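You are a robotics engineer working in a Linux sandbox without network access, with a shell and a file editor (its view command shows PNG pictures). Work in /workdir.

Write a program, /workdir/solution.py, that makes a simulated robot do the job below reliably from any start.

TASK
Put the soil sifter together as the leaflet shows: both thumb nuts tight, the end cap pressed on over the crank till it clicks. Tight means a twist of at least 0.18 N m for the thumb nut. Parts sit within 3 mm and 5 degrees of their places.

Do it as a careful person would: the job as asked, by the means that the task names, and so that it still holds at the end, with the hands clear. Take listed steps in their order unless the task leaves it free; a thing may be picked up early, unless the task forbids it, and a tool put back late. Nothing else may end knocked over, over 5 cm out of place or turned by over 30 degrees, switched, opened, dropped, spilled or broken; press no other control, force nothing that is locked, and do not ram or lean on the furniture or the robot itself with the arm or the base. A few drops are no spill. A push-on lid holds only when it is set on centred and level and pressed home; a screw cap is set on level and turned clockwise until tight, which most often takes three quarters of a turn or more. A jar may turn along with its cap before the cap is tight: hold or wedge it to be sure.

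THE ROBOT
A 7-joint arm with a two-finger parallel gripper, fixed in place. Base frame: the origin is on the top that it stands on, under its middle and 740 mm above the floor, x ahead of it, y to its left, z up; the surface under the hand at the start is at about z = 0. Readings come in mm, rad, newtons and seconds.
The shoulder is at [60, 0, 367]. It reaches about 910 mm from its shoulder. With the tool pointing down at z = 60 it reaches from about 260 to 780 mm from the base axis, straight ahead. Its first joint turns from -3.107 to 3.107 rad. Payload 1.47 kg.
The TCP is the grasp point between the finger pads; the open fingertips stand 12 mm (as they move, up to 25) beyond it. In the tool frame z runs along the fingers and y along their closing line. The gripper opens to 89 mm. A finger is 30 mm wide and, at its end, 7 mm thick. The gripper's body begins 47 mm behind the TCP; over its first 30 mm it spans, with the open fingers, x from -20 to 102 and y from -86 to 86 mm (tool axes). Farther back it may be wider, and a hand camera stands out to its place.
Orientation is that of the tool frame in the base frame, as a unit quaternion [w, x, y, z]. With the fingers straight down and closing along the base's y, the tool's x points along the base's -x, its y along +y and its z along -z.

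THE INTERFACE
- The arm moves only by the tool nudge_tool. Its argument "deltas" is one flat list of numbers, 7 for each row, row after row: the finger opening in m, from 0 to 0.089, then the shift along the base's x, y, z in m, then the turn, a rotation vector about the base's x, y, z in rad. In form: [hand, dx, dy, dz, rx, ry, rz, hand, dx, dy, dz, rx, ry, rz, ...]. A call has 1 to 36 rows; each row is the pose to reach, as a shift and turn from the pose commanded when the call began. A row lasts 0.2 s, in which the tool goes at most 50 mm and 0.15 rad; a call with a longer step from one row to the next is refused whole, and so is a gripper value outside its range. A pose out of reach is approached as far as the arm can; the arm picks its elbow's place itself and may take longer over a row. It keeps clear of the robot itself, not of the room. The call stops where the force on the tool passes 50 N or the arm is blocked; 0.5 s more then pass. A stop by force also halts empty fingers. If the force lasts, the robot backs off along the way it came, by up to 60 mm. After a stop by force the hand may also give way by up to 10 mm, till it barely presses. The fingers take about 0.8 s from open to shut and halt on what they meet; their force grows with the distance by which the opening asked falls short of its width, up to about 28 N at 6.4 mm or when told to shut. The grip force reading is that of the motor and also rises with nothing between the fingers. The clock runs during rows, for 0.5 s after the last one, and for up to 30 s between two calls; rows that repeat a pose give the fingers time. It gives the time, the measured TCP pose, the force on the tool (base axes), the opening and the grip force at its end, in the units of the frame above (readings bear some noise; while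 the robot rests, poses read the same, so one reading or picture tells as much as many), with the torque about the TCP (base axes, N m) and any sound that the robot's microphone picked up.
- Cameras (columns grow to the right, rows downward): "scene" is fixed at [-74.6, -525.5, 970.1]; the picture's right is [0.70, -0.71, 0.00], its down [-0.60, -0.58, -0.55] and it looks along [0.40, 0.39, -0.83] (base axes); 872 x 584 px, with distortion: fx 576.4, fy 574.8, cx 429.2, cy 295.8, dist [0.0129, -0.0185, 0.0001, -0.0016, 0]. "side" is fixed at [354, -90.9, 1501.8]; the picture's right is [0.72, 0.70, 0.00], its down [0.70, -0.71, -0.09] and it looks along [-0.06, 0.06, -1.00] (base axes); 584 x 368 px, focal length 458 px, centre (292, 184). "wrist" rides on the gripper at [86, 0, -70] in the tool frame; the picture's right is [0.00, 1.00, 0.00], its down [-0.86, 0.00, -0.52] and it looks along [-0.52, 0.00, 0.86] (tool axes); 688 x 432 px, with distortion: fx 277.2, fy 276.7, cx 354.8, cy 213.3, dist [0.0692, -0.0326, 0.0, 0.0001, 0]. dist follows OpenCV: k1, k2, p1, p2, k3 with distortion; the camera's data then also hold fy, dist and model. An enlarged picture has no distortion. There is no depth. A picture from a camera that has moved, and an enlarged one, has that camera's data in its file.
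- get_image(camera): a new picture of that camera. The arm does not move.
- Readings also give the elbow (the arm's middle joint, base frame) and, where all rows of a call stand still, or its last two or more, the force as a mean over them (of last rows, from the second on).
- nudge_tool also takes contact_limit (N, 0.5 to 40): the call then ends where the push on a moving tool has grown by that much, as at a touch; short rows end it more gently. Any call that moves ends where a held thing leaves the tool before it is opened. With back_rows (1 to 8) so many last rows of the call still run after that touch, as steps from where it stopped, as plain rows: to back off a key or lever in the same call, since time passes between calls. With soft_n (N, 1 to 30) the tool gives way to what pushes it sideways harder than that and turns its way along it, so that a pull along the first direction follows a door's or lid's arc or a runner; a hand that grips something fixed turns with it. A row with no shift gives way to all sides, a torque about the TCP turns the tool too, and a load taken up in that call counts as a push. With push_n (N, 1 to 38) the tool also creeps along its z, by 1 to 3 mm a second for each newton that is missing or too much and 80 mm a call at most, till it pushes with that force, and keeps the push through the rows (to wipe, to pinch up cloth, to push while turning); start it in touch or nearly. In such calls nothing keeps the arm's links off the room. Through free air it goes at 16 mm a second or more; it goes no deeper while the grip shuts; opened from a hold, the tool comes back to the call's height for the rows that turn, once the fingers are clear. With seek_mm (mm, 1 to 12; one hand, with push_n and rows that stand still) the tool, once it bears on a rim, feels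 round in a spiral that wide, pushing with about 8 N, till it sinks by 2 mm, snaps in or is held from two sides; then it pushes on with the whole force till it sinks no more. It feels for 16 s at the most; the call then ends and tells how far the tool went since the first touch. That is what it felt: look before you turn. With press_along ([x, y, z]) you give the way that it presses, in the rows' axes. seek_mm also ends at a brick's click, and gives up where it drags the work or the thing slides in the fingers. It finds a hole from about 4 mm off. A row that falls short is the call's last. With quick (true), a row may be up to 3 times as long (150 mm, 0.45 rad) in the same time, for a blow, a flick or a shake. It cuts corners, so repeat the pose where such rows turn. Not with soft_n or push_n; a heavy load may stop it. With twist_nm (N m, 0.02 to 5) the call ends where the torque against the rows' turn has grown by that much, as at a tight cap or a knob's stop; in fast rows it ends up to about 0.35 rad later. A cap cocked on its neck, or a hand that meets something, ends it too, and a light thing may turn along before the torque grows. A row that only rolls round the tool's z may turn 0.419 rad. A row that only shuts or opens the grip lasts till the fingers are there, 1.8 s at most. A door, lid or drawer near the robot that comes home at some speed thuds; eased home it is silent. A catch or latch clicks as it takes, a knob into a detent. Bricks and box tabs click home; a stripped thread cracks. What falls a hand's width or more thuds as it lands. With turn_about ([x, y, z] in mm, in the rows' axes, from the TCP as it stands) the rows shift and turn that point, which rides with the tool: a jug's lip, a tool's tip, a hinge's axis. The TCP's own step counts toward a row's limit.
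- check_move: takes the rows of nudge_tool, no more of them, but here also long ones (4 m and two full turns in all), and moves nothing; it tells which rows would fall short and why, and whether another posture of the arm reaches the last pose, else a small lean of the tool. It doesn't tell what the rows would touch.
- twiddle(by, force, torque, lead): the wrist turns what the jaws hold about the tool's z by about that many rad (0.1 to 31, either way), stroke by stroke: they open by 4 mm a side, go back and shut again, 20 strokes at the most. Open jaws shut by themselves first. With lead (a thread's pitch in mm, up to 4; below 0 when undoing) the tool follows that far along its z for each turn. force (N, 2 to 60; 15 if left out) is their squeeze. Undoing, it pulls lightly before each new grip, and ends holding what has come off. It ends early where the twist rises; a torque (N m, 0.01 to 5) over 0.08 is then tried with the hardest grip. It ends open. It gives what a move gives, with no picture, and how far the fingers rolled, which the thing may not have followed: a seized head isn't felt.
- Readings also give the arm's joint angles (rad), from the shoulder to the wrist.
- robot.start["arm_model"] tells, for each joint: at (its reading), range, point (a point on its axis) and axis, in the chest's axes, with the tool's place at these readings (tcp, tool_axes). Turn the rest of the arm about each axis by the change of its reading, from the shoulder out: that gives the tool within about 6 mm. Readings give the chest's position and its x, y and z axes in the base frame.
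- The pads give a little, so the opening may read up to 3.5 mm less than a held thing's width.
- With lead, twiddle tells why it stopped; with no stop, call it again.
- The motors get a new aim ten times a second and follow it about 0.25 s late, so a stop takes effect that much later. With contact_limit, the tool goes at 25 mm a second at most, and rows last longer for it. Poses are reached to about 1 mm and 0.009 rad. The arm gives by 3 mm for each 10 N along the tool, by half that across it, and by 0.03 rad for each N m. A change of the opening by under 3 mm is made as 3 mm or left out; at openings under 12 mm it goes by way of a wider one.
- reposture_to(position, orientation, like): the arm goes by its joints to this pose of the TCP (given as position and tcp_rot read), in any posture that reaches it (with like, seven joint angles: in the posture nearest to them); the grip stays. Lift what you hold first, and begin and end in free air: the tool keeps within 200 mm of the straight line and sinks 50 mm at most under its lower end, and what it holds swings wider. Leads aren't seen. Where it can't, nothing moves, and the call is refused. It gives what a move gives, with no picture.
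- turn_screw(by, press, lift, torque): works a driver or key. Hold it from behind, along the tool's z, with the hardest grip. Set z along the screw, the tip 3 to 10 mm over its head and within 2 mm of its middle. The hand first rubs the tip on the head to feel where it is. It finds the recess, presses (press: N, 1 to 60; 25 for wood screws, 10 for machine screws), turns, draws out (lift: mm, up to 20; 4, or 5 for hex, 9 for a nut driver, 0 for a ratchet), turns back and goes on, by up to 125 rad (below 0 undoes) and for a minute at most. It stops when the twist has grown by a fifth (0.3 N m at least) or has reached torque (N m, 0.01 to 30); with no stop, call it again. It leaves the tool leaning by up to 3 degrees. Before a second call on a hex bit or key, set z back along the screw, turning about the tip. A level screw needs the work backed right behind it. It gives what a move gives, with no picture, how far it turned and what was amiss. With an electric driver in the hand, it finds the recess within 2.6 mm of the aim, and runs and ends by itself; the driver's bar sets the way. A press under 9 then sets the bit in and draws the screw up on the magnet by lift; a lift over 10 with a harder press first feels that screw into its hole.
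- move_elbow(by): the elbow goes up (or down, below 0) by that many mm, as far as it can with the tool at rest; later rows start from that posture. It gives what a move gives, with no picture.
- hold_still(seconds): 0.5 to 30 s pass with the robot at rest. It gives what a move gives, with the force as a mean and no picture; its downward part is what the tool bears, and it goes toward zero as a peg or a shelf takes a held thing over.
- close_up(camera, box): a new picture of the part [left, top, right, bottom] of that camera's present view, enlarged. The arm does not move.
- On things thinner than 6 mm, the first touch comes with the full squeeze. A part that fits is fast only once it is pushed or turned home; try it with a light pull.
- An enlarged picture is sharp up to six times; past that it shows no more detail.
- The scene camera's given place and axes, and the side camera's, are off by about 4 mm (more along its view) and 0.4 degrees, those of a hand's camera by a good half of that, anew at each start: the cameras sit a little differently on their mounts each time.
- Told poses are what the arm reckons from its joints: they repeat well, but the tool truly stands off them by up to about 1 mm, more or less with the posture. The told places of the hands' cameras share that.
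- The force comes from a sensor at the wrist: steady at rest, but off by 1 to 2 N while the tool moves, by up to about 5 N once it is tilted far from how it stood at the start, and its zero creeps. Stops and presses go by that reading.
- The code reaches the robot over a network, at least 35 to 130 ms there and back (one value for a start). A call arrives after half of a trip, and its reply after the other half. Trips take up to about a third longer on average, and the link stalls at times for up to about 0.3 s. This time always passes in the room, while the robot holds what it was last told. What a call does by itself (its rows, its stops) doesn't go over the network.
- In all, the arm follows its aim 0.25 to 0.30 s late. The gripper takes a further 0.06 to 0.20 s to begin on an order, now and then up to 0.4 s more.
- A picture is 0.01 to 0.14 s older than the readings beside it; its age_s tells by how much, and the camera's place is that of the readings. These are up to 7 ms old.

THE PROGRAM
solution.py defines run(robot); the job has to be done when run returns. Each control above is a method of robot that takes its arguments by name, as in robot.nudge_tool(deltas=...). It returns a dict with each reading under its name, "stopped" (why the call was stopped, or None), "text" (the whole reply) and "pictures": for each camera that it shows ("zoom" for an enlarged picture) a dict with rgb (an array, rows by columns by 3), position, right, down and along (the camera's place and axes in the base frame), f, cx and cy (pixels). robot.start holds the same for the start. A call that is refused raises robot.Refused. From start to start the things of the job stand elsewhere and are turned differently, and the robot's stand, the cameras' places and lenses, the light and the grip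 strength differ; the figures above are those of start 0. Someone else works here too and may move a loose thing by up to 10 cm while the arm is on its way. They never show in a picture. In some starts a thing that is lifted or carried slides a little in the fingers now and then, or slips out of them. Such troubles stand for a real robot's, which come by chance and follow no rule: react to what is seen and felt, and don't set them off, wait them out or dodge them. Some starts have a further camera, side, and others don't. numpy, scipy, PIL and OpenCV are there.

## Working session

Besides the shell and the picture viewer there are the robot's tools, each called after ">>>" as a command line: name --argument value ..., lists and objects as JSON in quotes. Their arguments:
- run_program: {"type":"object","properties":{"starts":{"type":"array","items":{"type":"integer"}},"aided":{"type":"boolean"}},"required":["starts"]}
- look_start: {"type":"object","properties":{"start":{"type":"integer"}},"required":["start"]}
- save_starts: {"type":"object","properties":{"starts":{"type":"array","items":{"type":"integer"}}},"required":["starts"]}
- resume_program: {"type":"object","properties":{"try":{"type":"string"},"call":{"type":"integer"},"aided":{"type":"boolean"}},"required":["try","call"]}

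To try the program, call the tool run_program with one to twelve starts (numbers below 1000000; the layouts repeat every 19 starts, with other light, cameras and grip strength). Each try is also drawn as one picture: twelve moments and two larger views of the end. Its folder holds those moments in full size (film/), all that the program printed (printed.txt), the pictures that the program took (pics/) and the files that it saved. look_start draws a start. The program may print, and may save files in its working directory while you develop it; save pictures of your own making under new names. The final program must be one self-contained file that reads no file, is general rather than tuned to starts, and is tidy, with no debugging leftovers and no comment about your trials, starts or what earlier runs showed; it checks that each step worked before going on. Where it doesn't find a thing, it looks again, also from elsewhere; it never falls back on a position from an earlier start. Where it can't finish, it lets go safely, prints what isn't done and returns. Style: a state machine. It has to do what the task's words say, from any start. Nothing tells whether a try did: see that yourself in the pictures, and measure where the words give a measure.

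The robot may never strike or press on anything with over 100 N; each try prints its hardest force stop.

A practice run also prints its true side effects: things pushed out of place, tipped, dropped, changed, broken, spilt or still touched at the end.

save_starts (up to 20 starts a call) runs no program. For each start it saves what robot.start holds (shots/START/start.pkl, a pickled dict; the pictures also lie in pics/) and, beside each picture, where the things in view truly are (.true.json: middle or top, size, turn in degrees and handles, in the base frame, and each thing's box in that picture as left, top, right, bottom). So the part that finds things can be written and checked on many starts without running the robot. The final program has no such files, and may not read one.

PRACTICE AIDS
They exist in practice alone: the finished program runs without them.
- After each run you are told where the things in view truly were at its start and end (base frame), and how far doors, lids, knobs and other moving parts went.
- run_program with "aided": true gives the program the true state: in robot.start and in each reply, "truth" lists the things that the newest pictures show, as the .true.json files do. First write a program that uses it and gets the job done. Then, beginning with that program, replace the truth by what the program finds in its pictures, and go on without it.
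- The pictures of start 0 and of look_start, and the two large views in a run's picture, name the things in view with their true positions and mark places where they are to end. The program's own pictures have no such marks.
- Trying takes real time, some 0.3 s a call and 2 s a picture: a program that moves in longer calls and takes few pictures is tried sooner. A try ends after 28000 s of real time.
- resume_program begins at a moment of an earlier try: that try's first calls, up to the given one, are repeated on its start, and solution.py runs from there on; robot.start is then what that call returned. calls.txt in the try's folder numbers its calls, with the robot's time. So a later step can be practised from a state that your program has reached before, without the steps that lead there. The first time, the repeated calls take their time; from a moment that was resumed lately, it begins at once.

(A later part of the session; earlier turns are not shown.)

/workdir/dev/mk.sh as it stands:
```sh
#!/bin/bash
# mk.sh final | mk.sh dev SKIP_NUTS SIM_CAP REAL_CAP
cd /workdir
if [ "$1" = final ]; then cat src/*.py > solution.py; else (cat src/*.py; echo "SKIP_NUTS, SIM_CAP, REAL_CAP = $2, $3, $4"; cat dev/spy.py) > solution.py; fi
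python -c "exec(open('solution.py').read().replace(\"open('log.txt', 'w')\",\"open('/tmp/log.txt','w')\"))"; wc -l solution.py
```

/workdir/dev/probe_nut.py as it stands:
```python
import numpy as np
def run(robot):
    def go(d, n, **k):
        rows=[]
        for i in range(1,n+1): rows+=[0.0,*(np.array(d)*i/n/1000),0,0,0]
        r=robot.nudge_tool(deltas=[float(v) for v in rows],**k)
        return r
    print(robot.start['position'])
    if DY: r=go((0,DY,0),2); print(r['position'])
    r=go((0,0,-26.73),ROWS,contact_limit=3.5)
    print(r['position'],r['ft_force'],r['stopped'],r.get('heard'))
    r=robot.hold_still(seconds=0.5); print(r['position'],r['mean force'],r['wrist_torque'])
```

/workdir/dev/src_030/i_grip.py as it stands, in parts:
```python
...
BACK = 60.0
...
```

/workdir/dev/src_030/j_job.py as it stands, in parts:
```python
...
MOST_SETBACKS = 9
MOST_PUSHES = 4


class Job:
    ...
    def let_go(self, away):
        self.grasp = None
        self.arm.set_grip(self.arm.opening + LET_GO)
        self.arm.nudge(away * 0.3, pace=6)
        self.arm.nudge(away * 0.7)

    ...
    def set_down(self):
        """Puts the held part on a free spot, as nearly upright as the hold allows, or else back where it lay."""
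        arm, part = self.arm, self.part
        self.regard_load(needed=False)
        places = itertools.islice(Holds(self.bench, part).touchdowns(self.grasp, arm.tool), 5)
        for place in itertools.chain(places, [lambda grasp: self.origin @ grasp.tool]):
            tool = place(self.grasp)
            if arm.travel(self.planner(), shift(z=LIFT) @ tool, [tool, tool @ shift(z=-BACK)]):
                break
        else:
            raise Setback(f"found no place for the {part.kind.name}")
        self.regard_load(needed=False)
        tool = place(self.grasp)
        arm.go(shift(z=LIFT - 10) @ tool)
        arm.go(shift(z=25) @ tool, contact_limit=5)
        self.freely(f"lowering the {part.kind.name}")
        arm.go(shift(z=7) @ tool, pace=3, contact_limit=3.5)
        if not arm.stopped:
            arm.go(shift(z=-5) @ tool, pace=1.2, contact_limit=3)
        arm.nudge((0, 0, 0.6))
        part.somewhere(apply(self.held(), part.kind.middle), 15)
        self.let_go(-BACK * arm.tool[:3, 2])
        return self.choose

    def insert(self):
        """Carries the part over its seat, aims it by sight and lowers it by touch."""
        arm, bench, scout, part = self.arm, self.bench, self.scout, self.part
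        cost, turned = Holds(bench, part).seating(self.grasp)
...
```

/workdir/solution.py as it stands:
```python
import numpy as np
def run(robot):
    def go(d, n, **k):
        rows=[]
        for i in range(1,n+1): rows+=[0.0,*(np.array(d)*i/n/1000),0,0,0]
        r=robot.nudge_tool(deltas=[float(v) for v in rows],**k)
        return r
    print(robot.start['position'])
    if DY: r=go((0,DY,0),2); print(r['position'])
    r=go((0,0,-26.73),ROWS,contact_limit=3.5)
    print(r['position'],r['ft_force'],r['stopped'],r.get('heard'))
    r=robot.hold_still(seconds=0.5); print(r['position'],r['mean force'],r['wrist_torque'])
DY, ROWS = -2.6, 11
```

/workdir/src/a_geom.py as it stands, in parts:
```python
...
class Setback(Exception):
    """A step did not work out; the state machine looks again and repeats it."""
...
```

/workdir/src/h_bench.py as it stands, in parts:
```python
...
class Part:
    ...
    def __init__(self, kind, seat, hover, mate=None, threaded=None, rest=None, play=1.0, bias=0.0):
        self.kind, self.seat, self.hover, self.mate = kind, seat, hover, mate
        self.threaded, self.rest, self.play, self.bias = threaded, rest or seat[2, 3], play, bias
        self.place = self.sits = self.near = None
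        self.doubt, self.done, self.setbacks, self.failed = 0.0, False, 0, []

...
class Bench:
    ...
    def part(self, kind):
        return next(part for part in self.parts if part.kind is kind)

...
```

```bash
cd /workdir && sed -n 112,200p runs/029_start105/log.txt | cut -c1-230; tail -3 runs/029_start105/printed.txt | cut -c1-400
```

```text
[ 423.2 #244] RECOVER thumb nut q [ 0.1 -0.2  0.2  2.7  0.3  0.2 -0.4] real 656
[ 424.2 #245] FIND thumb nut q [ 0.1 -0.2  0.2  2.7  0.3  0.2 -0.4] real 656
[ 432.2 #252]   guess thumb nut half 213 contrast 0.78 at [397.  75.  24.] 4.5s
[ 443.5 #258]   guess thumb nut half 77 contrast 0.78 at [398.  77.  24.] 1.8s
[ 443.5 #258]   locate thumb nut v57 score 0.85 1.4s at [396.5  76.   15.9] yaw 17.4 tilt 0.2 | err [ 0.5  1.  -1.1] true yaw 2.0 tilt 0
[ 443.5 #258] PICK thumb nut q [ 0.2  0.2  0.1  2.5 -0.   0.4 -0.2] real 693
[ 443.5 #258]   grasp direct True w 29 open 55.0 lean 0 cam [ 0.98 -0.22 -0.  ] at [396.  76.  35.] slide [0. 0. 0.] 1.2s
[ 452.2 #262]   fit thumb nut v58 score 0.88 moved [-0.  -0.2 -0. ] at [396.5  75.8  15.9] yaw 17.4 tilt 0.2 | err [ 0.5  0.8 -1.1] true yaw 2.0 tilt 0
[ 462.1 #268] INSERT thumb nut q [ 0.2  0.1 -0.   2.7 -0.   0.3  0.4] real 709
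[ 466.0 #271]   held v59 score 0.79/0.79 slid [ 0.1 -0.6 -0.5] [-0.2 -0.2 -0.1] at [ 311.2 -305.5  201.7] yaw -59.1 tilt 0.5 | err [ 0.2  0.5 -1.3] true yaw -74.0 tilt 1
[ 467.2 #273]   fit stand v60 score 0.64/0.65/0.65 n1 moved [-0.2  1.  -0.2] at [ 308.1 -211.4   68. ] yaw 90.8 tilt 0.1 | err [ 1.1  1.6 -0. ] true yaw -89.0 tilt 0
[ 470.6 #276]   held v61 score 0.80/0.80 slid [ 0.  -0.  -0.1] [0.  0.  0.2] at [ 309.2 -305.5  166.3] yaw -59.3 tilt 0.1 | err [ 0.2  0.5 -0.7] true yaw -74.0 tilt 0
[ 470.6 #276]   fit stand v62 score 0.65/0.64/0.64 n2 moved [-0.   0.2 -0.4] at [ 308.1 -211.2   67.5] yaw 90.8 tilt 0.1 | err [ 1.1  1.8 -0.5] true yaw -89.0 tilt 0
[ 476.6 #279]      nudge [  0.     0.   -26.73] [0. 0. 0.] pos [308.7, -307.9, 163.2] F [0.1, -0.4, 0.2] Tz 0.01 open 28.4 stopped in row 11: the force on the tool passed its limit at 50 N (the readings are from after the  
[ 476.6 #279]   felt down: off [-0.9 -1.5  1.8]
[ 476.6 #279] TIGHTEN thumb nut q [-0.3  0.1 -0.6  2.5  0.1  0.6  0.6] real 730
[ 476.6 #279] RELEASE thumb nut q [-0.3  0.1 -0.6  2.5  0.1  0.6  0.6] real 730
[ 480.6 #282] CHECK thumb nut q [-0.3 -0.1 -0.6  2.4 -0.1  0.8  0.7] real 734
[ 483.1 #285]   fit stand v63 score 0.61/0.60/0.60 n1 moved [ 2.3 -0.8  0.2] at [ 310.4 -211.9   67.7] yaw 90.9 tilt 0.1 | err [ 1.4  1.1 -0.3] true yaw -89.0 tilt 0
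[ 484.4 #287]   fit thumb nut v64 score 0.39 moved [0. 0. 0.] at [ 311.1 -307.5  142.8] yaw -59.1 tilt 0.0 | err [ 3.1 -1.5 -1.2] true yaw -77.0 tilt 2
[ 491.4 #293]   fit thumb nut v66 score 0.76 moved [ 2.4  2.5 -0.1] at [ 308.3 -305.1  142.7] yaw -61.6 tilt 1.6 | err [ 0.3  0.9 -1.3] true yaw -77.0 tilt 2
[ 491.4 #293] SETBACK the thumb nut does not sit in its place
[ 491.4 #293] RECOVER thumb nut q [-0.2 -0.1 -0.6  2.4 -0.   0.8 -1.1] real 742
[ 491.4 #293] REVIEW thumb nut q [-0.2 -0.1 -0.6  2.4 -0.   0.8 -1.1] real 742
[ 499.3 #300]   fit stand v67 score 0.68/0.69/0.68 n2 moved [ 0.2  0.1 -0.6] at [ 310.2 -212.    67.1] yaw 90.7 tilt 0.2 | err [ 1.2  1.  -0.9] true yaw -89.0 tilt 0
[ 499.3 #300] FIND thumb nut q [-0.3  0.1 -0.6  2.   0.1  1.   0.2] real 748
[ 507.4 #307]   guess thumb nut half 77 contrast 0.69 at [ 306. -306.  142.] 3.4s
[ 507.4 #307]   locate thumb nut v69 score 0.79 3.3s at [ 308.3 -304.9  142.9] yaw -1.9 tilt 2.3 | err [ 0.3  1.1 -1.1] true yaw -77.0 tilt 2
[ 507.4 #307] PICK thumb nut q [-0.2 -0.1 -0.6  2.4 -0.   0.8 -1.1] real 776
[ 507.4 #307]   grasp direct True w 29 open 55.0 lean 2 cam [ 1.   -0.03  0.04] at [ 308. -305.  162.] slide [0. 0. 0.] 1.0s
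[ 519.2 #311]   fit thumb nut v70 score 0.80 moved [ 0.2 -0.1 -0.1] at [ 308.4 -305.   142.8] yaw -2.1 tilt 2.4 | err [ 0.4  1.  -1.2] true yaw -77.0 tilt 2
[ 525.4 #315] TIGHTEN thumb nut q [-0.6  0.  -0.3  2.6  0.   0.5 -0.9] real 790
[ 525.4 #315] RELEASE thumb nut q [-0.6  0.  -0.3  2.6  0.   0.5 -0.9] real 790
[ 529.4 #318] CHECK thumb nut q [-0.6 -0.1 -0.3  2.5 -0.   0.7 -0.8] real 795
[ 531.7 #321]   fit stand v71 score 0.69/0.68/0.69 n1 moved [-0.7 -0.1  0.9] at [ 309.6 -212.    68.1] yaw 90.0 tilt 0.1 | err [0.6 1.  0.1] true yaw -89.0 tilt 0
[ 533.0 #323]   fit thumb nut v72 score 0.22 moved [0. 0. 0.] at [ 306.9 -304.9  150. ] yaw -2.8 tilt 0.1 | err [-4.1  2.1  6. ] true yaw -77.0 tilt 0
[ 540.0 #329]   fit thumb nut v74 score 0.20 moved [0. 0. 0.] at [ 306.9 -304.9  150. ] yaw -2.8 tilt 0.1 | err [-4.1  2.1  6. ] true yaw -77.0 tilt 0
[ 540.0 #329] SETBACK the thumb nut does not sit in its place
[ 540.0 #329] RECOVER thumb nut q [-0.5 -0.1 -0.5  2.4 -0.1  0.8  1.3] real 803
[ 540.0 #329] REVIEW thumb nut q [-0.5 -0.1 -0.5  2.4 -0.1  0.8  1.3] real 803
[ 547.6 #336]   fit stand v75 score 0.71/0.71/0.71 n2 moved [ 1.2 -0.8 -0.2] at [ 311.  -212.5   67.9] yaw 90.8 tilt 0.2 | err [ 2.   0.5 -0.1] true yaw -89.0 tilt 0
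[ 547.6 #336] FIND thumb nut q [-1.   0.1  0.1  2.  -0.   1.   0.2] real 810
[ 555.3 #343]   guess thumb nut half 77 contrast 0.67 at [ 310. -307.  142.] 3.3s
[ 555.3 #343]   locate thumb nut v77 score 0.82 2.4s at [ 311.3 -306.5  142.5] yaw 178.5 tilt 0.2 | err [ 0.3  0.5 -1.5] true yaw -77.0 tilt 0
[ 555.3 #343] PICK thumb nut q [-0.4 -0.1 -0.4  2.4 -0.   0.8 -1.1] real 833
[ 555.3 #343]   grasp direct True w 29 open 55.0 lean 0 cam [-1.    0.03 -0.  ] at [ 311. -307.  162.] slide [0. 0. 0.] 1.0s
[ 569.8 #347]   fit thumb nut v78 score 0.86 moved [-0.3 -0.1 -0. ] at [ 311.  -306.6  142.5] yaw 178.4 tilt 0.1 | err [ 0.   0.4 -1.5] true yaw -77.0 tilt 0
[ 576.3 #351] TIGHTEN thumb nut q [-0.8  0.1 -0.1  2.5  0.   0.6  2.3] real 852
[ 576.3 #351] RELEASE thumb nut q [-0.8  0.1 -0.1  2.5  0.   0.6  2.3] real 852
[ 579.9 #354] CHECK thumb nut q [-0.8 -0.1 -0.1  2.5 -0.   0.8  2.3] real 856
[ 582.4 #357]   fit stand v79 score 0.82/0.81/0.81 n1 moved [-1.5  0.4 -0.3] at [ 309.7 -212.    67.6] yaw 90.7 tilt 0.2 | err [ 0.7  1.  -0.4] true yaw -89.0 tilt 0
[ 583.7 #359]   fit thumb nut v80 score 0.31 moved [0. 0. 0.] at [ 309.8 -306.1  157. ] yaw 178.3 tilt 0.1 | err [-1.2  0.9 13. ] true yaw -77.0 tilt 0
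[ 590.5 #365]   fit thumb nut v82 score 0.27 moved [0. 0. 0.] at [ 309.8 -306.1  157. ] yaw 178.3 tilt 0.1 | err [-1.2  0.9 13. ] true yaw -77.0 tilt 0
[ 590.5 #365] SETBACK the thumb nut does not sit in its place
[ 590.5 #365] RECOVER thumb nut q [-0.4  0.  -0.5  2.3  0.   0.8  0.3] real 866
[ 590.5 #365] REVIEW thumb nut q [-0.4  0.  -0.5  2.3  0.   0.8  0.3] real 866
[ 597.7 #372]   fit stand v83 score 0.69/0.69/0.69 n2 moved [ 1.6 -0.4  0.7] at [ 311.1 -212.5   68.3] yaw 90.8 tilt 0.1 | err [2.1 0.5 0.3] true yaw -89.0 tilt 0
[ 597.7 #372] FIND thumb nut q [-1.2 -0.5  0.   2.6  0.   1.   1.4] real 873
[ 605.3 #379]   guess thumb nut half 77 contrast 0.65 at [ 311. -306.  141.] 3.5s
[ 605.3 #379]   locate thumb nut v85 score 0.81 2.5s at [ 311.4 -306.7  142.2] yaw 58.5 tilt 0.2 | err [ 0.4  0.3 -1.8] true yaw -77.0 tilt 0
[ 605.3 #379] PICK thumb nut q [-0.4  0.  -0.5  2.3  0.   0.8  0.3] real 901
[ 605.3 #379]   grasp direct True w 29 open 55.0 lean 0 cam [0.52 0.85 0.  ] at [ 311. -307.  161.] slide [0. 0. 0.] 1.0s
[ 618.9 #383]   fit thumb nut v86 score 0.84 moved [-0.6  0.2 -0. ] at [ 310.9 -306.5  142.2] yaw 58.4 tilt 0.2 | err [-0.1  0.5 -1.8] true yaw -77.0 tilt 0
[ 626.4 #388]      nudge [ 0.  0. 30.] [0. 0. 0.] pos [310.4, -306.8, 161.8] F [0.0, 0.5, 1.2] Tz 0.03 open 28.1 stopped in row 3: the force on the tool  
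[ 626.4 #388] SETBACK the thumb nut is caught on something
[ 626.4 #388] RECOVER thumb nut q [-0.4  0.1 -0.5  2.5  0.1  0.6 -2. ] real 926
[ 631.1 #390] REVIEW thumb nut q [-0.4 -0.1 -0.5  2.4 -0.1  0.8 -1.8] real 930
[ 639.5 #397]   fit stand v87 score 0.68/0.68/0.68 n2 moved [-0.9  0.7 -0.7] at [ 310.  -212.1   67.6] yaw 90.4 tilt 0.2 | err [ 1.   0.9 -0.4] true yaw -89.0 tilt 0
[ 639.5 #397] FIND thumb nut q [-0.4  0.1 -0.4  2.   0.   1.   0.2] real 938
[ 646.9 #404]   guess thumb nut half 213 contrast 0.63 at [ 309. -307.  141.] 8.8s
[ 662.0 #410]   guess thumb nut half 77 contrast 0.74 at [ 309. -307.  142.] 3.5s
[ 662.0 #410]   locate thumb nut v89 score 0.81 2.5s at [ 310.2 -306.4  142.7] yaw -121.5 tilt 0.3 | err [ 0.2  0.6 -1.3] true yaw -76.0 tilt 0
[ 662.0 #410] PICK thumb nut q [-0.1  0.1 -0.8  2.3  0.1  0.8 -0.2] real 984
[ 662.0 #410]   grasp direct True w 29 open 55.0 lean 0 cam [-0.52 -0.85 -0.01] at [ 310. -306.  162.] slide [0. 0. 0.] 1.0s
[ 674.2 #414]   fit thumb nut v90 score 0.85 moved [ 0.  -0.4  0. ] at [ 310.2 -306.8  142.7] yaw -121.4 tilt 0.3 | err [ 0.2  0.2 -1.3] true yaw -76.0 tilt 0
[ 681.8 #419]      nudge [ 0.  0. 30.] [0. 0. 0.] pos [308.3, -307.5, 161.0] F [-2.8, 0.9, 1.3] Tz 0.0 open 28.1 stopped in row 3: the force on the tool  
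[ 681.8 #419] SETBACK the thumb nut is caught on something
[ 681.8 #419] RECOVER thumb nut q [-0.4  0.1 -0.5  2.5  0.1  0.6  1.2] real 1005
[ 686.3 #421] REVIEW thumb nut q [-0.4 -0.1 -0.5  2.4 -0.1  0.8  1.3] real 1009
[ 694.4 #428]   fit stand v91 score 0.69/0.69/0.69 n2 moved [-0.5 -0.5  0.4] at [ 309.7 -212.2   68.1] yaw 90.2 tilt 0.1 | err [1.7 0.8 0.1] true yaw -90.0 tilt 0
[ 694.4 #428] FIND thumb nut q [-0.4  0.1 -0.5  2.   0.   1.   0.2] real 1016
[ 701.7 #435]   guess thumb nut half 213 contrast 0.64 at [ 307. -306.  141.] 8.6s
[ 716.6 #441]   guess thumb nut half 77 contrast 0.76 at [ 308. -306.  142.] 3.3s
[ 716.6 #441]   locate thumb nut v93 score 0.83 2.3s at [ 308.6 -306.   142.3] yaw -91.7 tilt 0.3 | err [ 0.6  1.  -1.7] true yaw -77.0 tilt 0
[ 716.6 #441] PICK thumb nut q [-1.7  0.1  0.8  2.3 -0.1  0.8 -0.1] real 1060
[ 716.6 #441]   grasp direct True w 29 open 55.0 lean 0 cam [-0.03 -1.   -0.  ] at [ 309. -306.  161.] slide [0. 0. 0.] 0.9s
[ 727.6 #445]   fit thumb nut v94 score 0.87 moved [ 0.3 -0.2  0.1] at [ 308.9 -306.2  142.4] yaw -91.7 tilt 0.3 | err [ 0.9  0.8 -1.6] true yaw -77.0 tilt 0
[ 735.4 #450]      nudge [ 0.  0. 30.] [0. 0. 0.] pos [308.1, -307.0, 161.8] F [0.4, -1.0, 0.3] Tz 0.0 open 28.1 stopped in row 3: the force on the tool  
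[ 735.4 #450] SETBACK the thumb nut is caught on something
843 setback: the thumb nut is caught on something
934 setback: the thumb nut does not sit in its place
Not done: thumb nut, thumb nut, crank, end cap (the thumb nut does not sit in its place).
```

```bash
cd /workdir && (cat dev/probe_nut.py; echo "DY, ROWS = 0, 11") > solution.py; sed -n 275,281p runs/029_start105/calls.txt
```

```text
275 470.6 s hold_still
276 470.8 s close_up
277 472.9 s nudge_tool
278 473.9 s nudge_tool
279 476.6 s nudge_tool
280 477.8 s nudge_tool
281 479.3 s nudge_tool
```

>>> resume_program --try "029_start105" --call 278

```text
start 105: the program ran to its end; ended at 476 s after 2 calls; force stops 0; side effects: cs pan is still touched; picture: runs/034_start105/film.png
truly, at the start (base frame, mm): sifter stand middle [307.0, -213.0, 68.0], turned -89.0 degrees; sifter drum middle [230.0, 48.0, 35.0], turned -90.0 degrees; blue mesh middle [411.0, 125.0, 19.0], turned -87.0 degrees; red paddle middle [404.0, -493.0, 53.0], turned -91.0 degrees; green bridge middle [198.0, -555.0, 26.0], turned -91.0 degrees; crank middle [291.0, -587.0, 30.0], turned 52.0 degrees; thumb nut middle [276.0, -479.0, 17.0], turned 85.0 degrees; thumb nut middle [488.0, -497.0, 12.0], turned -20.0 degrees; yellow end cap middle [440.0, -680.0, 17.0], turned 31.0 degrees; sifter leaflet middle [590.0, -220.0, 133.0], turned -90.0 degrees
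truly, at the end (base frame, mm): sifter stand middle [307.0, -213.0, 68.0], turned -89.0 degrees; sifter drum middle [308.0, -213.0, 84.0], turned 151.0 degrees; blue mesh middle [307.0, -213.0, 81.0], turned -14.0 degrees; red paddle middle [308.0, -213.0, 121.0], turned 91.0 degrees; green bridge middle [308.0, -214.0, 123.0], turned -89.0 degrees; crank middle [291.0, -587.0, 30.0], turned 52.0 degrees; thumb nut middle [276.0, -479.0, 17.0], turned 85.0 degrees; thumb nut middle [390.0, 201.0, 17.0], turned 15.0 degrees; yellow end cap middle [440.0, -680.0, 17.0], turned 31.0 degrees; right sifter parts board middle [318.0, -556.0, 19.0], turned -91.0 degrees; sifter leaflet middle [590.0, -220.0, 133.0], turned -90.0 degrees; left sifter parts board middle [302.0, 110.0, 5.0], turned -90.0 degrees
[309.8, -306.3, 185.3]
[310.1, -307.2, 160.3] [0.5, -0.3, 0.9] stopped in row 11: the force on the tool changed by as much as was asked; the commanded pose now lies on the row's line, as far along as the tool got None
[310.1, -307.2, 160.3] [0.35, -0.38, 0.56] [0.05, 0.03, 0.01]
```

```bash
cd /workdir && python - <<'E'
p='src/j_job.py'; s=open(p).read()
s=s.replace('''        self.let_go(-BACK * arm.tool[:3, 2])
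        return self.choose
''','''        self.let_go(-BACK * arm.tool[:3, 2])
        part.moves += 1
        if part.moves > MOST_MOVES:
            raise Setback(f"the {part.kind.name} does not come to stand")
        return self.choose
''')
s=s.replace("MOST_PUSHES = 4\n","MOST_MOVES = 5\nMOST_PUSHES = 4\n")
open(p,'w').write(s)
p='src/h_bench.py'; s=open(p).read()
s=s.replace("self.doubt, self.done, self.setbacks, self.failed = 0.0, False, 0, []","self.doubt, self.done, self.setbacks, self.moves, self.failed = 0.0, False, 0, 0, []")
open(p,'w').write(s)
E
cat dev/spy.py | head -120; cat src/i_grip.py
```

```text
# ======== development only
def _install():
    import pickle, time, traceback, sys
    np.set_printoptions(precision=2, suppress=True, linewidth=200)
    G = globals(); T0 = time.time()
    NAMES = {'sifter stand': STAND, 'sifter drum': DRUM, 'blue mesh': MESH, 'red paddle': PADDLE, 'green bridge': BRIDGE, 'crank': CRANK, 'thumb nut': NUT, 'yellow end cap': CAP}
    MIDS = {STAND: (0, 0, 68), DRUM: (0, 0, 26), MESH: (0, 0, 10), PADDLE: (0, 0, 43), BRIDGE: (0, 0, 5), CRANK: (28, 0, 24), NUT: (0, 0, 8), CAP: (0, 0, 8)}
    S = dict(t=0, truth=[], n=0, depth=0, pics=0, job=None, calls=0)
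    out = open('log.txt', 'w')
    def say(*a):
        print(f"[{S['t']:6.1f} #{S['calls']}]", *a, file=out, flush=True)
    G['say'] = say
    class Spy:
        def __init__(s, r): s.r = r; s.start = r.start; s.Refused = r.Refused
        def __getattr__(s, k):
            def f(**a):
                if S['t'] > SIM_CAP or time.time() - T0 > REAL_CAP: raise RuntimeError('dev cap')
                try: r = getattr(s.r, k)(**a)
                except s.Refused as e:
                    say('   REFUSED', k, str(e)[:30], np.round(a.get('like', 0), 2)); raise
                S['t'] = r.get('t', S['t']); S['calls'] += 1
                if k == 'close_up': S['truth'] = r.get('truth', []); S['pics'] += 1
                if k == 'nudge_tool' and (r['stopped'] or r.get('heard') or S.get('verbose')):
                    say('     nudge', np.array(a['deltas'][-6:-3]) * 1000, np.array(a['deltas'][-3:]), 'pos', r['position'], 'F', r.get('mean force', r['ft_force']), 'Tz', r['wrist_torque'][2], 'open', r['opening'], (r['stopped'] or '')[:40 if 'limit' not in (r['stopped'] or '') else 99], r.get('heard', ''))
                elif r.get('stopped') or r.get('heard'): say('     ', k, r['position'], r['stopped'], r.get('heard', ''))
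                if k == 'nudge_tool' and 'out of reach' in r['text']: say('     SHORT', r['position'], r['joint angles'])
                return r
            return f
    def kind_of(shape):
        return next((k for k in MIDS if k.shape is shape), None)
    def versus(kind, P):
        c = apply(P, MIDS[kind]); ts = [t for t in S['truth'] if NAMES.get(t['name']) is kind]
        txt = f"at {c.round(1)} yaw {math.degrees(heading(P[:3,0])):.1f} tilt {math.degrees(tilt(P)):.1f}"
        if ts:
            t = min(ts, key=lambda t: norm(c - t['centre'])); txt += f" | err {(c - t['centre']).round(1)} true yaw {t['yaw']} tilt {t['tilt']}"
        return txt
    def draw(tag, views, shapes, others=None):
        for v in views:
            im = v.rgb[:, :, ::-1].copy()
            for sh in shapes:
                for u, w in v.project(v.outline(sh, others or Shape(), 500)[0]): cv2.circle(im, (int(u * 16), int(w * 16)), 12, (255, 0, 255), -1, cv2.LINE_AA, 4)
            S['n'] += 1; cv2.putText(im, f"{S['n']} {tag}", (4, 16), 0, 0.55, (0, 255, 255), 1, cv2.LINE_AA)
            cv2.imwrite(f"v{S['n']:03d}.jpg", im, [1, 85])
        return S['n']
    def wrap_fn(owner, name, after):
        f = G[name] if owner is None else getattr(owner, name)
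        def g(*a, **k):
            t0 = time.process_time(); S['depth'] += 1
            try: r = f(*a, **k)
            finally: S['depth'] -= 1
            after(r, time.process_time() - t0, *a, **k); return r
        G.__setitem__(name, g) if owner is None else setattr(owner, name, g)
    def a_locate(r, dt, kind, views, tries, others=None):
        n = draw(f'{kind.name} {r[1]:.2f}', views if len(views) < 4 else [], [kind.shape.moved(r[0])], others)
        say(f'  locate {kind.name} v{n} score {r[1]:.2f} {dt:.1f}s', versus(kind, r[0]))
    def a_fit(r, dt, shape, place, views, *a, **k):
        S['last'] = r; S.setdefault('fits', []).append(r)
        kind = kind_of(shape)
        if S['depth'] == 0 and kind is not None:
            n = draw(f'{kind.name} {r[1]:.2f}', views, [shape.moved(r[0])], a[2] if len(a) > 2 else None)
            say(f'  fit {kind.name} v{n} score {r[1]:.2f} moved {(r[0][:3,3]-place[:3,3]).round(1)}', versus(kind, r[0]))
    wrap_fn(None, 'fit', a_fit); wrap_fn(None, 'locate', a_locate)
    wrap_fn(None, 'guesses', lambda r, dt, kind, views, cast, middle, half, *a: say(f'  guess {kind.name} half {half:.0f} contrast {r[0][0]:.2f} at {apply(r[0][1], kind.middle).round(0)} {dt:.1f}s'))
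    f0 = Job.regard_load
    def regard(self, *a, **k):
        before = self.grasp.tool.copy(); S['depth'] += 1; S['fits'] = []; view = None
        try:
            view = f0(self, *a, **k); return view
        finally:
            S['depth'] -= 1; P = self.held(); d = inverse(self.grasp.tool) @ before
            if S['fits']:
                sc = max(r[1] for r in S['fits']); n = 0
                if view is not None:
                    hand = view.hand; view.hand = finger_shape(self.arm.opening).moved(view.tool); n = draw(f'held {sc:.2f}', [view], [self.part.kind.shape.moved(P)]); view.hand = hand
                say(f"  held v{n} score {S['fits'][0][1]:.2f}/{sc:.2f} slid {apply(d, (0,0,16)).round(1) - (0,0,16)} {np.degrees(turn_vector(d[:3,:3])).round(1)}", versus(self.part.kind, P))
    Job.regard_load = regard
    f5 = Scout.track_sitting
    def sitting(self, part, views, free=0.3):
        S['depth'] += 1; before = part.sits
        try: sc = f5(self, part, views, free)
        finally: S['depth'] -= 1
        P = self.bench.stand @ part.sits; n = draw(f'{part.kind.name} {sc:.2f}', views, [part.kind.shape.moved(P)], self.bench.screens(P[:3, 3], part))
        say(f'  fit {part.kind.name} v{n} score {sc:.2f} moved {(part.sits[:3,3]-before[:3,3]).round(1)}', versus(part.kind, P)); return sc
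    Scout.track_sitting = sitting
    f6 = Scout.track_stand
    def tstand(self, views):
        S['depth'] += 1; before = self.bench.stand; S['fits'] = []
        try: ok = f6(self, views)
        finally: S['depth'] -= 1
        P = self.bench.stand; n = draw('stand', views[-1:], [STAND.shape.moved(P)])
        say(f"  fit stand v{n} score {'/'.join(f'{r[1]:.2f}' for r in S['fits'])} n{len(views)} moved {(P[:3,3]-before[:3,3]).round(1)}", versus(STAND, P)); return ok
    Scout.track_stand = tstand
    f7 = Job.regrip
    def regrip(self, tool, sidestep):
        f = self.arm.force; r = f7(self, tool, sidestep)
        say('    regrip', 'F end', f, 'side', sidestep[:2], 'pos', self.arm.tool[:3, 3], 'F shut', self.arm.force); return r
    Job.regrip = regrip
    f1 = Job.final_twist
    def twist(self, zero):
        S['verbose'] = True; say('  final twist, zero', zero); r = f1(self, zero); S['verbose'] = False; say('  ->', r); return r
    Job.final_twist = twist
    if SKIP_NUTS:
        def quick_nut(self):
            self.part.seat = shift(z=7) @ self.part.seat; return self.release
        Job.tighten = quick_nut
    f2 = Job.feel_down
    def feel(self, aim, beyond):
        try: return f2(self, aim, beyond)
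        finally: say('  felt down: off', (self.held()[:3, 3] - aim[:3, 3]).round(1))
    Job.feel_down = feel
    f3 = Holds.grasps
    def grasps(self):
        t0 = time.process_time()
        for g, slide in f3(self):
            T = self.part.place @ g.tool
            say(f'  grasp direct {g.direct} w {g.width} open {g.opening} lean {math.degrees(angle_between(T[:3,2],-Z)):.0f} cam {T[:3,0].round(2)} at {T[:3,3].round(0)} slide {slide} {time.process_time()-t0:.1f}s')
            yield g, slide
    Holds.grasps = grasps


# ---------------------------------------------------------------- planning the holds

BACK = 60.0
LIFT = 70.0
LET_GO = 14.0
STEEPEST = 1.1


class Grasp:
    """A hold on a part: the tool's pose in the part's frame, the part's width there, and the opening to come with."""

    def __init__(self, tool, width, opening, direct):
        self.tool, self.width, self.opening, self.direct = tool, width, opening, direct

    def load(self, kind):
        return carry(inverse(self.tool), kind.balls)


def padded_hand(opening):
    return np.vstack([finger_balls(opening), palm_balls(opening) + (0, 0, 0, 4)])


def cheapest_first(entries, surcharge):
    """Yields items by their cost plus a surcharge, which is only worked out where it may matter."""
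    found = []
    for cost, item in sorted(entries, key=lambda entry: entry[0]):
        while found and found[0][0] < cost + 0.6:
            yield found.pop(0)[1]
        cost += surcharge(item)
        if cost < math.inf:
            found = sorted(found + [(cost, item)], key=lambda entry: entry[0])
    yield from (item for _, item in found)


class Holds:
    """Plans how to take a part, where to set it down for a new hold, and how to hold it at its seat."""

    def __init__(self, bench, part):
        self.bench, self.part, self.kind = bench, part, part.kind
        self.ground, self.things = bench.ground(), bench.things(part) + PEDESTAL + COLUMN
        self.planner = Planner([TABLE] + bench.things(part))
        self.efforts = {}

    def seating(self, grasp):
        """The easiest of the part's like turns at its seat for a hold: its cost, and the turn."""
        part, options = self.part, [(math.inf, np.eye(4))]
        folds = self.kind.folds or 24
        for turned in (spin(2 * PI * i / folds) for i in range(folds)):
            tool = self.bench.stand @ part.seat @ turned @ grasp.tool
            key = tuple(np.round(tool[:3, :2].ravel(), 2)) + tuple(np.round(tool[:3, 3]))
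            if key not in self.efforts:
                sweep = [tool @ spin(angle) for angle in ((0, 0.3, 0.6, 0.9) if self.kind is NUT else (0,))]
                room = clearance(carry(np.array(sweep), padded_hand(grasp.width + LET_GO)), self.things).min()
                above = shift(z=part.hover + 35 - part.seat[2, 3]) @ tool
                self.efforts[key] = self.planner.effort(above, sweep) + max(0.0, 6 - room) / 4 if room > 0.5 else math.inf
            options.append((self.efforts[key], turned))
        return min(options, key=lambda option: option[0])

    def access(self, tools, width):
        """For holds on the part as it lies: what the nearness of other things costs, and the openings to come with."""
        tools = self.part.place @ tools
        own = [solid.moved(self.part.place) for solid in self.kind.solids]
        cost, opening = np.full(len(tools), np.inf), np.zeros(len(tools))
        floor = clearance(carry(tools, padded_hand(width)), self.ground, 5.0)
        live = np.nonzero(floor > 0.9)[0]
        if len(live):
            live = live[clearance(carry(tools[live], padded_hand(width + 3)), own + self.things, 5.0) > 0.7]
        for toll, spare in ((0, 26), (0.4, 16), (1.2, 9)) if len(live) else ():
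            way = tools[live, None] @ np.array([shift(z=-back) for back in (0, 15, 35, BACK)])
            balls = carry(way, padded_hand(width + spare))
            room = np.minimum(clearance(balls, self.things + own, 8.0), clearance(balls, self.ground, 8.0) + 3).min(1)
            price = np.where((room > 1.4) & (clearance(balls[:, 0], self.ground, 5.0) > 0.9), toll + (8 - room) / 5, np.inf)
            better = price < cost[live]
            cost[live[better]], opening[live[better]] = price[better], width + spare
        return cost + np.maximum(0, 2 - floor) / 2, opening

    def way_up(self, tool):
        """How far the part has to be drawn sideways before it can be lifted past what overhangs it; None if it can't be."""
        balls = carry(self.part.place, self.kind.balls)
        overhangs = PEDESTAL + COLUMN + self.bench.walls()
        lifts = np.array([shift(z=z) for z in np.linspace(6, LIFT, 8)])
        slides = [np.zeros(3)] + [length * direction(angle) for length in (12, 24, 36, 50) for angle in AROUND[::2]]
        for slide in slides:
            if clearance(carry(shift(*slide) @ lifts, balls), overhangs, 10.0).min() > 5:
                if not slide.any() or clearance(carry(shift(*slide) @ tool, padded_hand(30)), self.things) > 3:
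                    return slide
        return None

    def reach(self, grasp):
        """How awkward a hold is for the arm; those that went wrong before count as worse."""
        tool = self.part.place @ grasp.tool
        again = sum(gap(tool, other)[0] < 15 and gap(tool, other)[1] < 0.5 for other in self.part.failed)
        return self.planner.effort(tool @ shift(z=-BACK), [tool, shift(z=LIFT) @ tool]) + 3 * again

    def direct(self):
        """Yields the holds along the part's axis in which it can go straight to its seat."""
        site, entries = self.kind.sites[0], []
        for side in site.headings if tilt(self.part.place) < 0.8 else ():
            rises = np.array([0, 2, 3.6])
            tools = np.array([pose(about_z(side) @ DOWN, (0, 0, site.heights[0] + rise + fingertip(site.width))) for rise in rises])
            cost, opening = self.access(tools, site.width)
            best = (cost + rises / 2).argmin()
            if cost[best] < math.inf:
                blind = 2.5 * (self.kind is CRANK and side == 0)
                entries.append((cost[best] + blind, Grasp(tools[best], site.width, opening[best], True)))
        return cheapest_first(entries, lambda grasp: self.reach(grasp) + self.seating(grasp)[0])

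    def landing(self, tools, width):
        """For holds of one attitude: the cost of setting the part down, and which of its directions then points up."""
        kind, tool_up = self.kind, -tools[0, :3, 2]
        hand = carry(tools, np.vstack([padded_hand(width), padded_hand(width + LET_GO)]))
        goals = [(kind.rests[0], 0, kind.wobble), (tool_up, 14, 0)]
        if norm(tool_up[:2]) > 0.1:
            goals.append((unit(tool_up * (1, 1, 0)), 6, kind.wobble / 2))
        costs, ups = [], []
        for goal, toll, wobble in goals:
            apart = angle_between(goal, tool_up)
            for left in {0, min(apart, wobble / 2), min(apart, wobble)}:
                up = turn(left * unit(np.cross(goal, tool_up))) @ goal
                drop = np.maximum(0, (kind.corners @ up).min() - (hand[..., :3] @ up - hand[..., 3]).min(-1))
                costs.append(toll + 3 * left + 1.5 * (apart - left) ** 2 + drop / 3 + 20 * (drop > 8) + 20 * (apart - left > STEEPEST))
                ups.append(up)
        return np.min(costs, 0), np.array(ups)[np.argmin(costs, 0)]

    def pads(self, site, rot):
        """For an attitude of the hand: tool poses whose pads cover a site, and how many mm of it they cover."""
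        place, middle = self.part.place, np.array([site.x, 0, np.mean(site.heights)])
        rise = place[2, :3] @ rot
        sunk = (finger_balls(site.width + 9)[:, :3] - fingertip(site.width) * Z) @ rise
        height = apply(place, middle)[2] - apply(place, self.kind.corners)[:, 2].min() + sunk.min() - 1.8
        spots = np.array([(x, 0, min(14, (height + x * rise[0]) / -rise[2]) - less) for x in range(-12, 13, 3) for less in (0, 2, 4.5, 9)])
        on_pad = (np.arange(*site.heights) + 0.5 - middle[2])[:, None] * rot[2] - spots[:, None]
        cover = ((np.abs(on_pad[..., 0]) < 14) & (on_pad[..., 2] < -1) & (on_pad[..., 2] > -33)).sum(1)
        return np.array([pose(rot, middle + rot @ (spot - fingertip(site.width) * Z)) for spot in spots[cover >= 5]]), cover[cover >= 5]

    def slanted(self):
        """Yields holds from any side in which the part can be set down in a better way or place."""
        entries = []
        for site in self.kind.sites:
            for side, slant in itertools.product(site.headings, np.arange(-18, 18) * PI / 18):
                rot = about_z(side) @ about_y(slant) @ DOWN
                rise = self.part.place[2, :3] @ rot
                lean = math.acos(np.clip(-rise[2], -1, 1))
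                tools, cover = self.pads(site, rot) if lean < STEEPEST and abs(rise[1]) < 0.42 else ((), ())
                if len(tools) and len(postures(self.part.place @ tools[0])):
                    cost = self.landing(tools, site.width)[0] + np.maximum(0, 14 - cover) / 3 + 1.5 * lean ** 2 + 3 * abs(rise[1])
                    entries.append((cost.min(), (tools, cost, site.width)))
        chosen = []
        for least, (tools, cost, width) in sorted(entries, key=lambda entry: entry[0]):
            if len(chosen) > 60 and least > sorted(price for price, _ in chosen)[30]:
                break
            price, opening = self.access(tools, width)
            best = (cost + price).argmin()
            if price[best] < math.inf:
                chosen.append((cost[best] + price[best], Grasp(tools[best], width, opening[best], False)))
        return cheapest_first(chosen, self.reach)

    def grasps(self):
        """Yields holds, with the slide that must come before the lift."""
        for plans in (self.direct, self.slanted):
            for grasp in itertools.islice(plans(), 3):
                slide = self.way_up(self.part.place @ grasp.tool)
                if slide is not None:
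                    yield grasp, slide

    def touchdown(self, grasp, spot, side):
        """The tool pose at which the part or the fingers meet a board at a spot, with the tool's y at a heading."""
        place = pose(swing(self.landing(grasp.tool[None], grasp.width)[1][0], Z)) @ shift(*-self.kind.middle)
        place = spin(side - heading((place @ grasp.tool)[:3, 1])) @ place
        low = min(apply(place, self.kind.corners)[:, 2].min(), apply(place @ grasp.tool, finger_balls(grasp.width)[:, :3])[:, 2].min())
        return shift(spot[0], spot[1], BOARD_TOP - low) @ place @ grasp.tool

    def touchdowns(self, grasp, tool):
        """Yields unlike ways to put the part on a free spot, the handiest from a tool pose first, as functions of the hold."""
        edge = min(self.kind.radius + 25, 80)
        grid = [(x, y, BOARD_TOP) for x in range(-120, 121, 30) for y in range(-120, 121, 30) if abs(x) < 160 - edge and abs(y) < 150 - edge]
        spots = np.concatenate([apply(place, grid) for _, place in self.bench.boards])
        free = clearance(np.c_[spots + 10 * Z, np.full(len(spots), self.kind.radius)][:, None], self.things)
        cost = np.abs(range_from(spots, SHOULDER) - 430) / 120 + range_from(spots, tool[:3, 3]) / 500 + np.maximum(0, 60 - free) / 12
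        lying = self.landing(grasp.tool[None], grasp.width)[1][0, 2] < 0.8
        entries = [(cost[i] + abs(wrap(side - heading(tool[:3, 1]))) / 4 + 4 * lying * abs(math.sin(side - heading(spots[i] - SHOULDER))),
                    (spots[i], side)) for i in np.argsort(cost)[:14] if free[i] > 8 for side in AROUND[::2]]
        given = []

        def fresh(spot, side):
            return all(range_from(spot, other) > 100 or abs(wrap(side - other_side)) > 0.7 for other, other_side in given)

        def effort(entry):
            down = self.touchdown(grasp, *entry)
            if not fresh(*entry) or clearance(carry(down, padded_hand(grasp.width + LET_GO)), self.things) < 10:
                return math.inf
            return self.planner.effort(shift(z=LIFT) @ down, [down, down @ shift(z=-BACK)])

        for spot, side in cheapest_first(entries, effort):
            if fresh(spot, side):
                given.append((spot, side))
                yield functools.partial(self.touchdown, spot=spot, side=side)
```

```bash
cd /workdir && dev/mk.sh final && cp solution.py dev/final_035.py && grep -n "open(\|pickle\|truth" solution.py
```

```text
2153 solution.py
```

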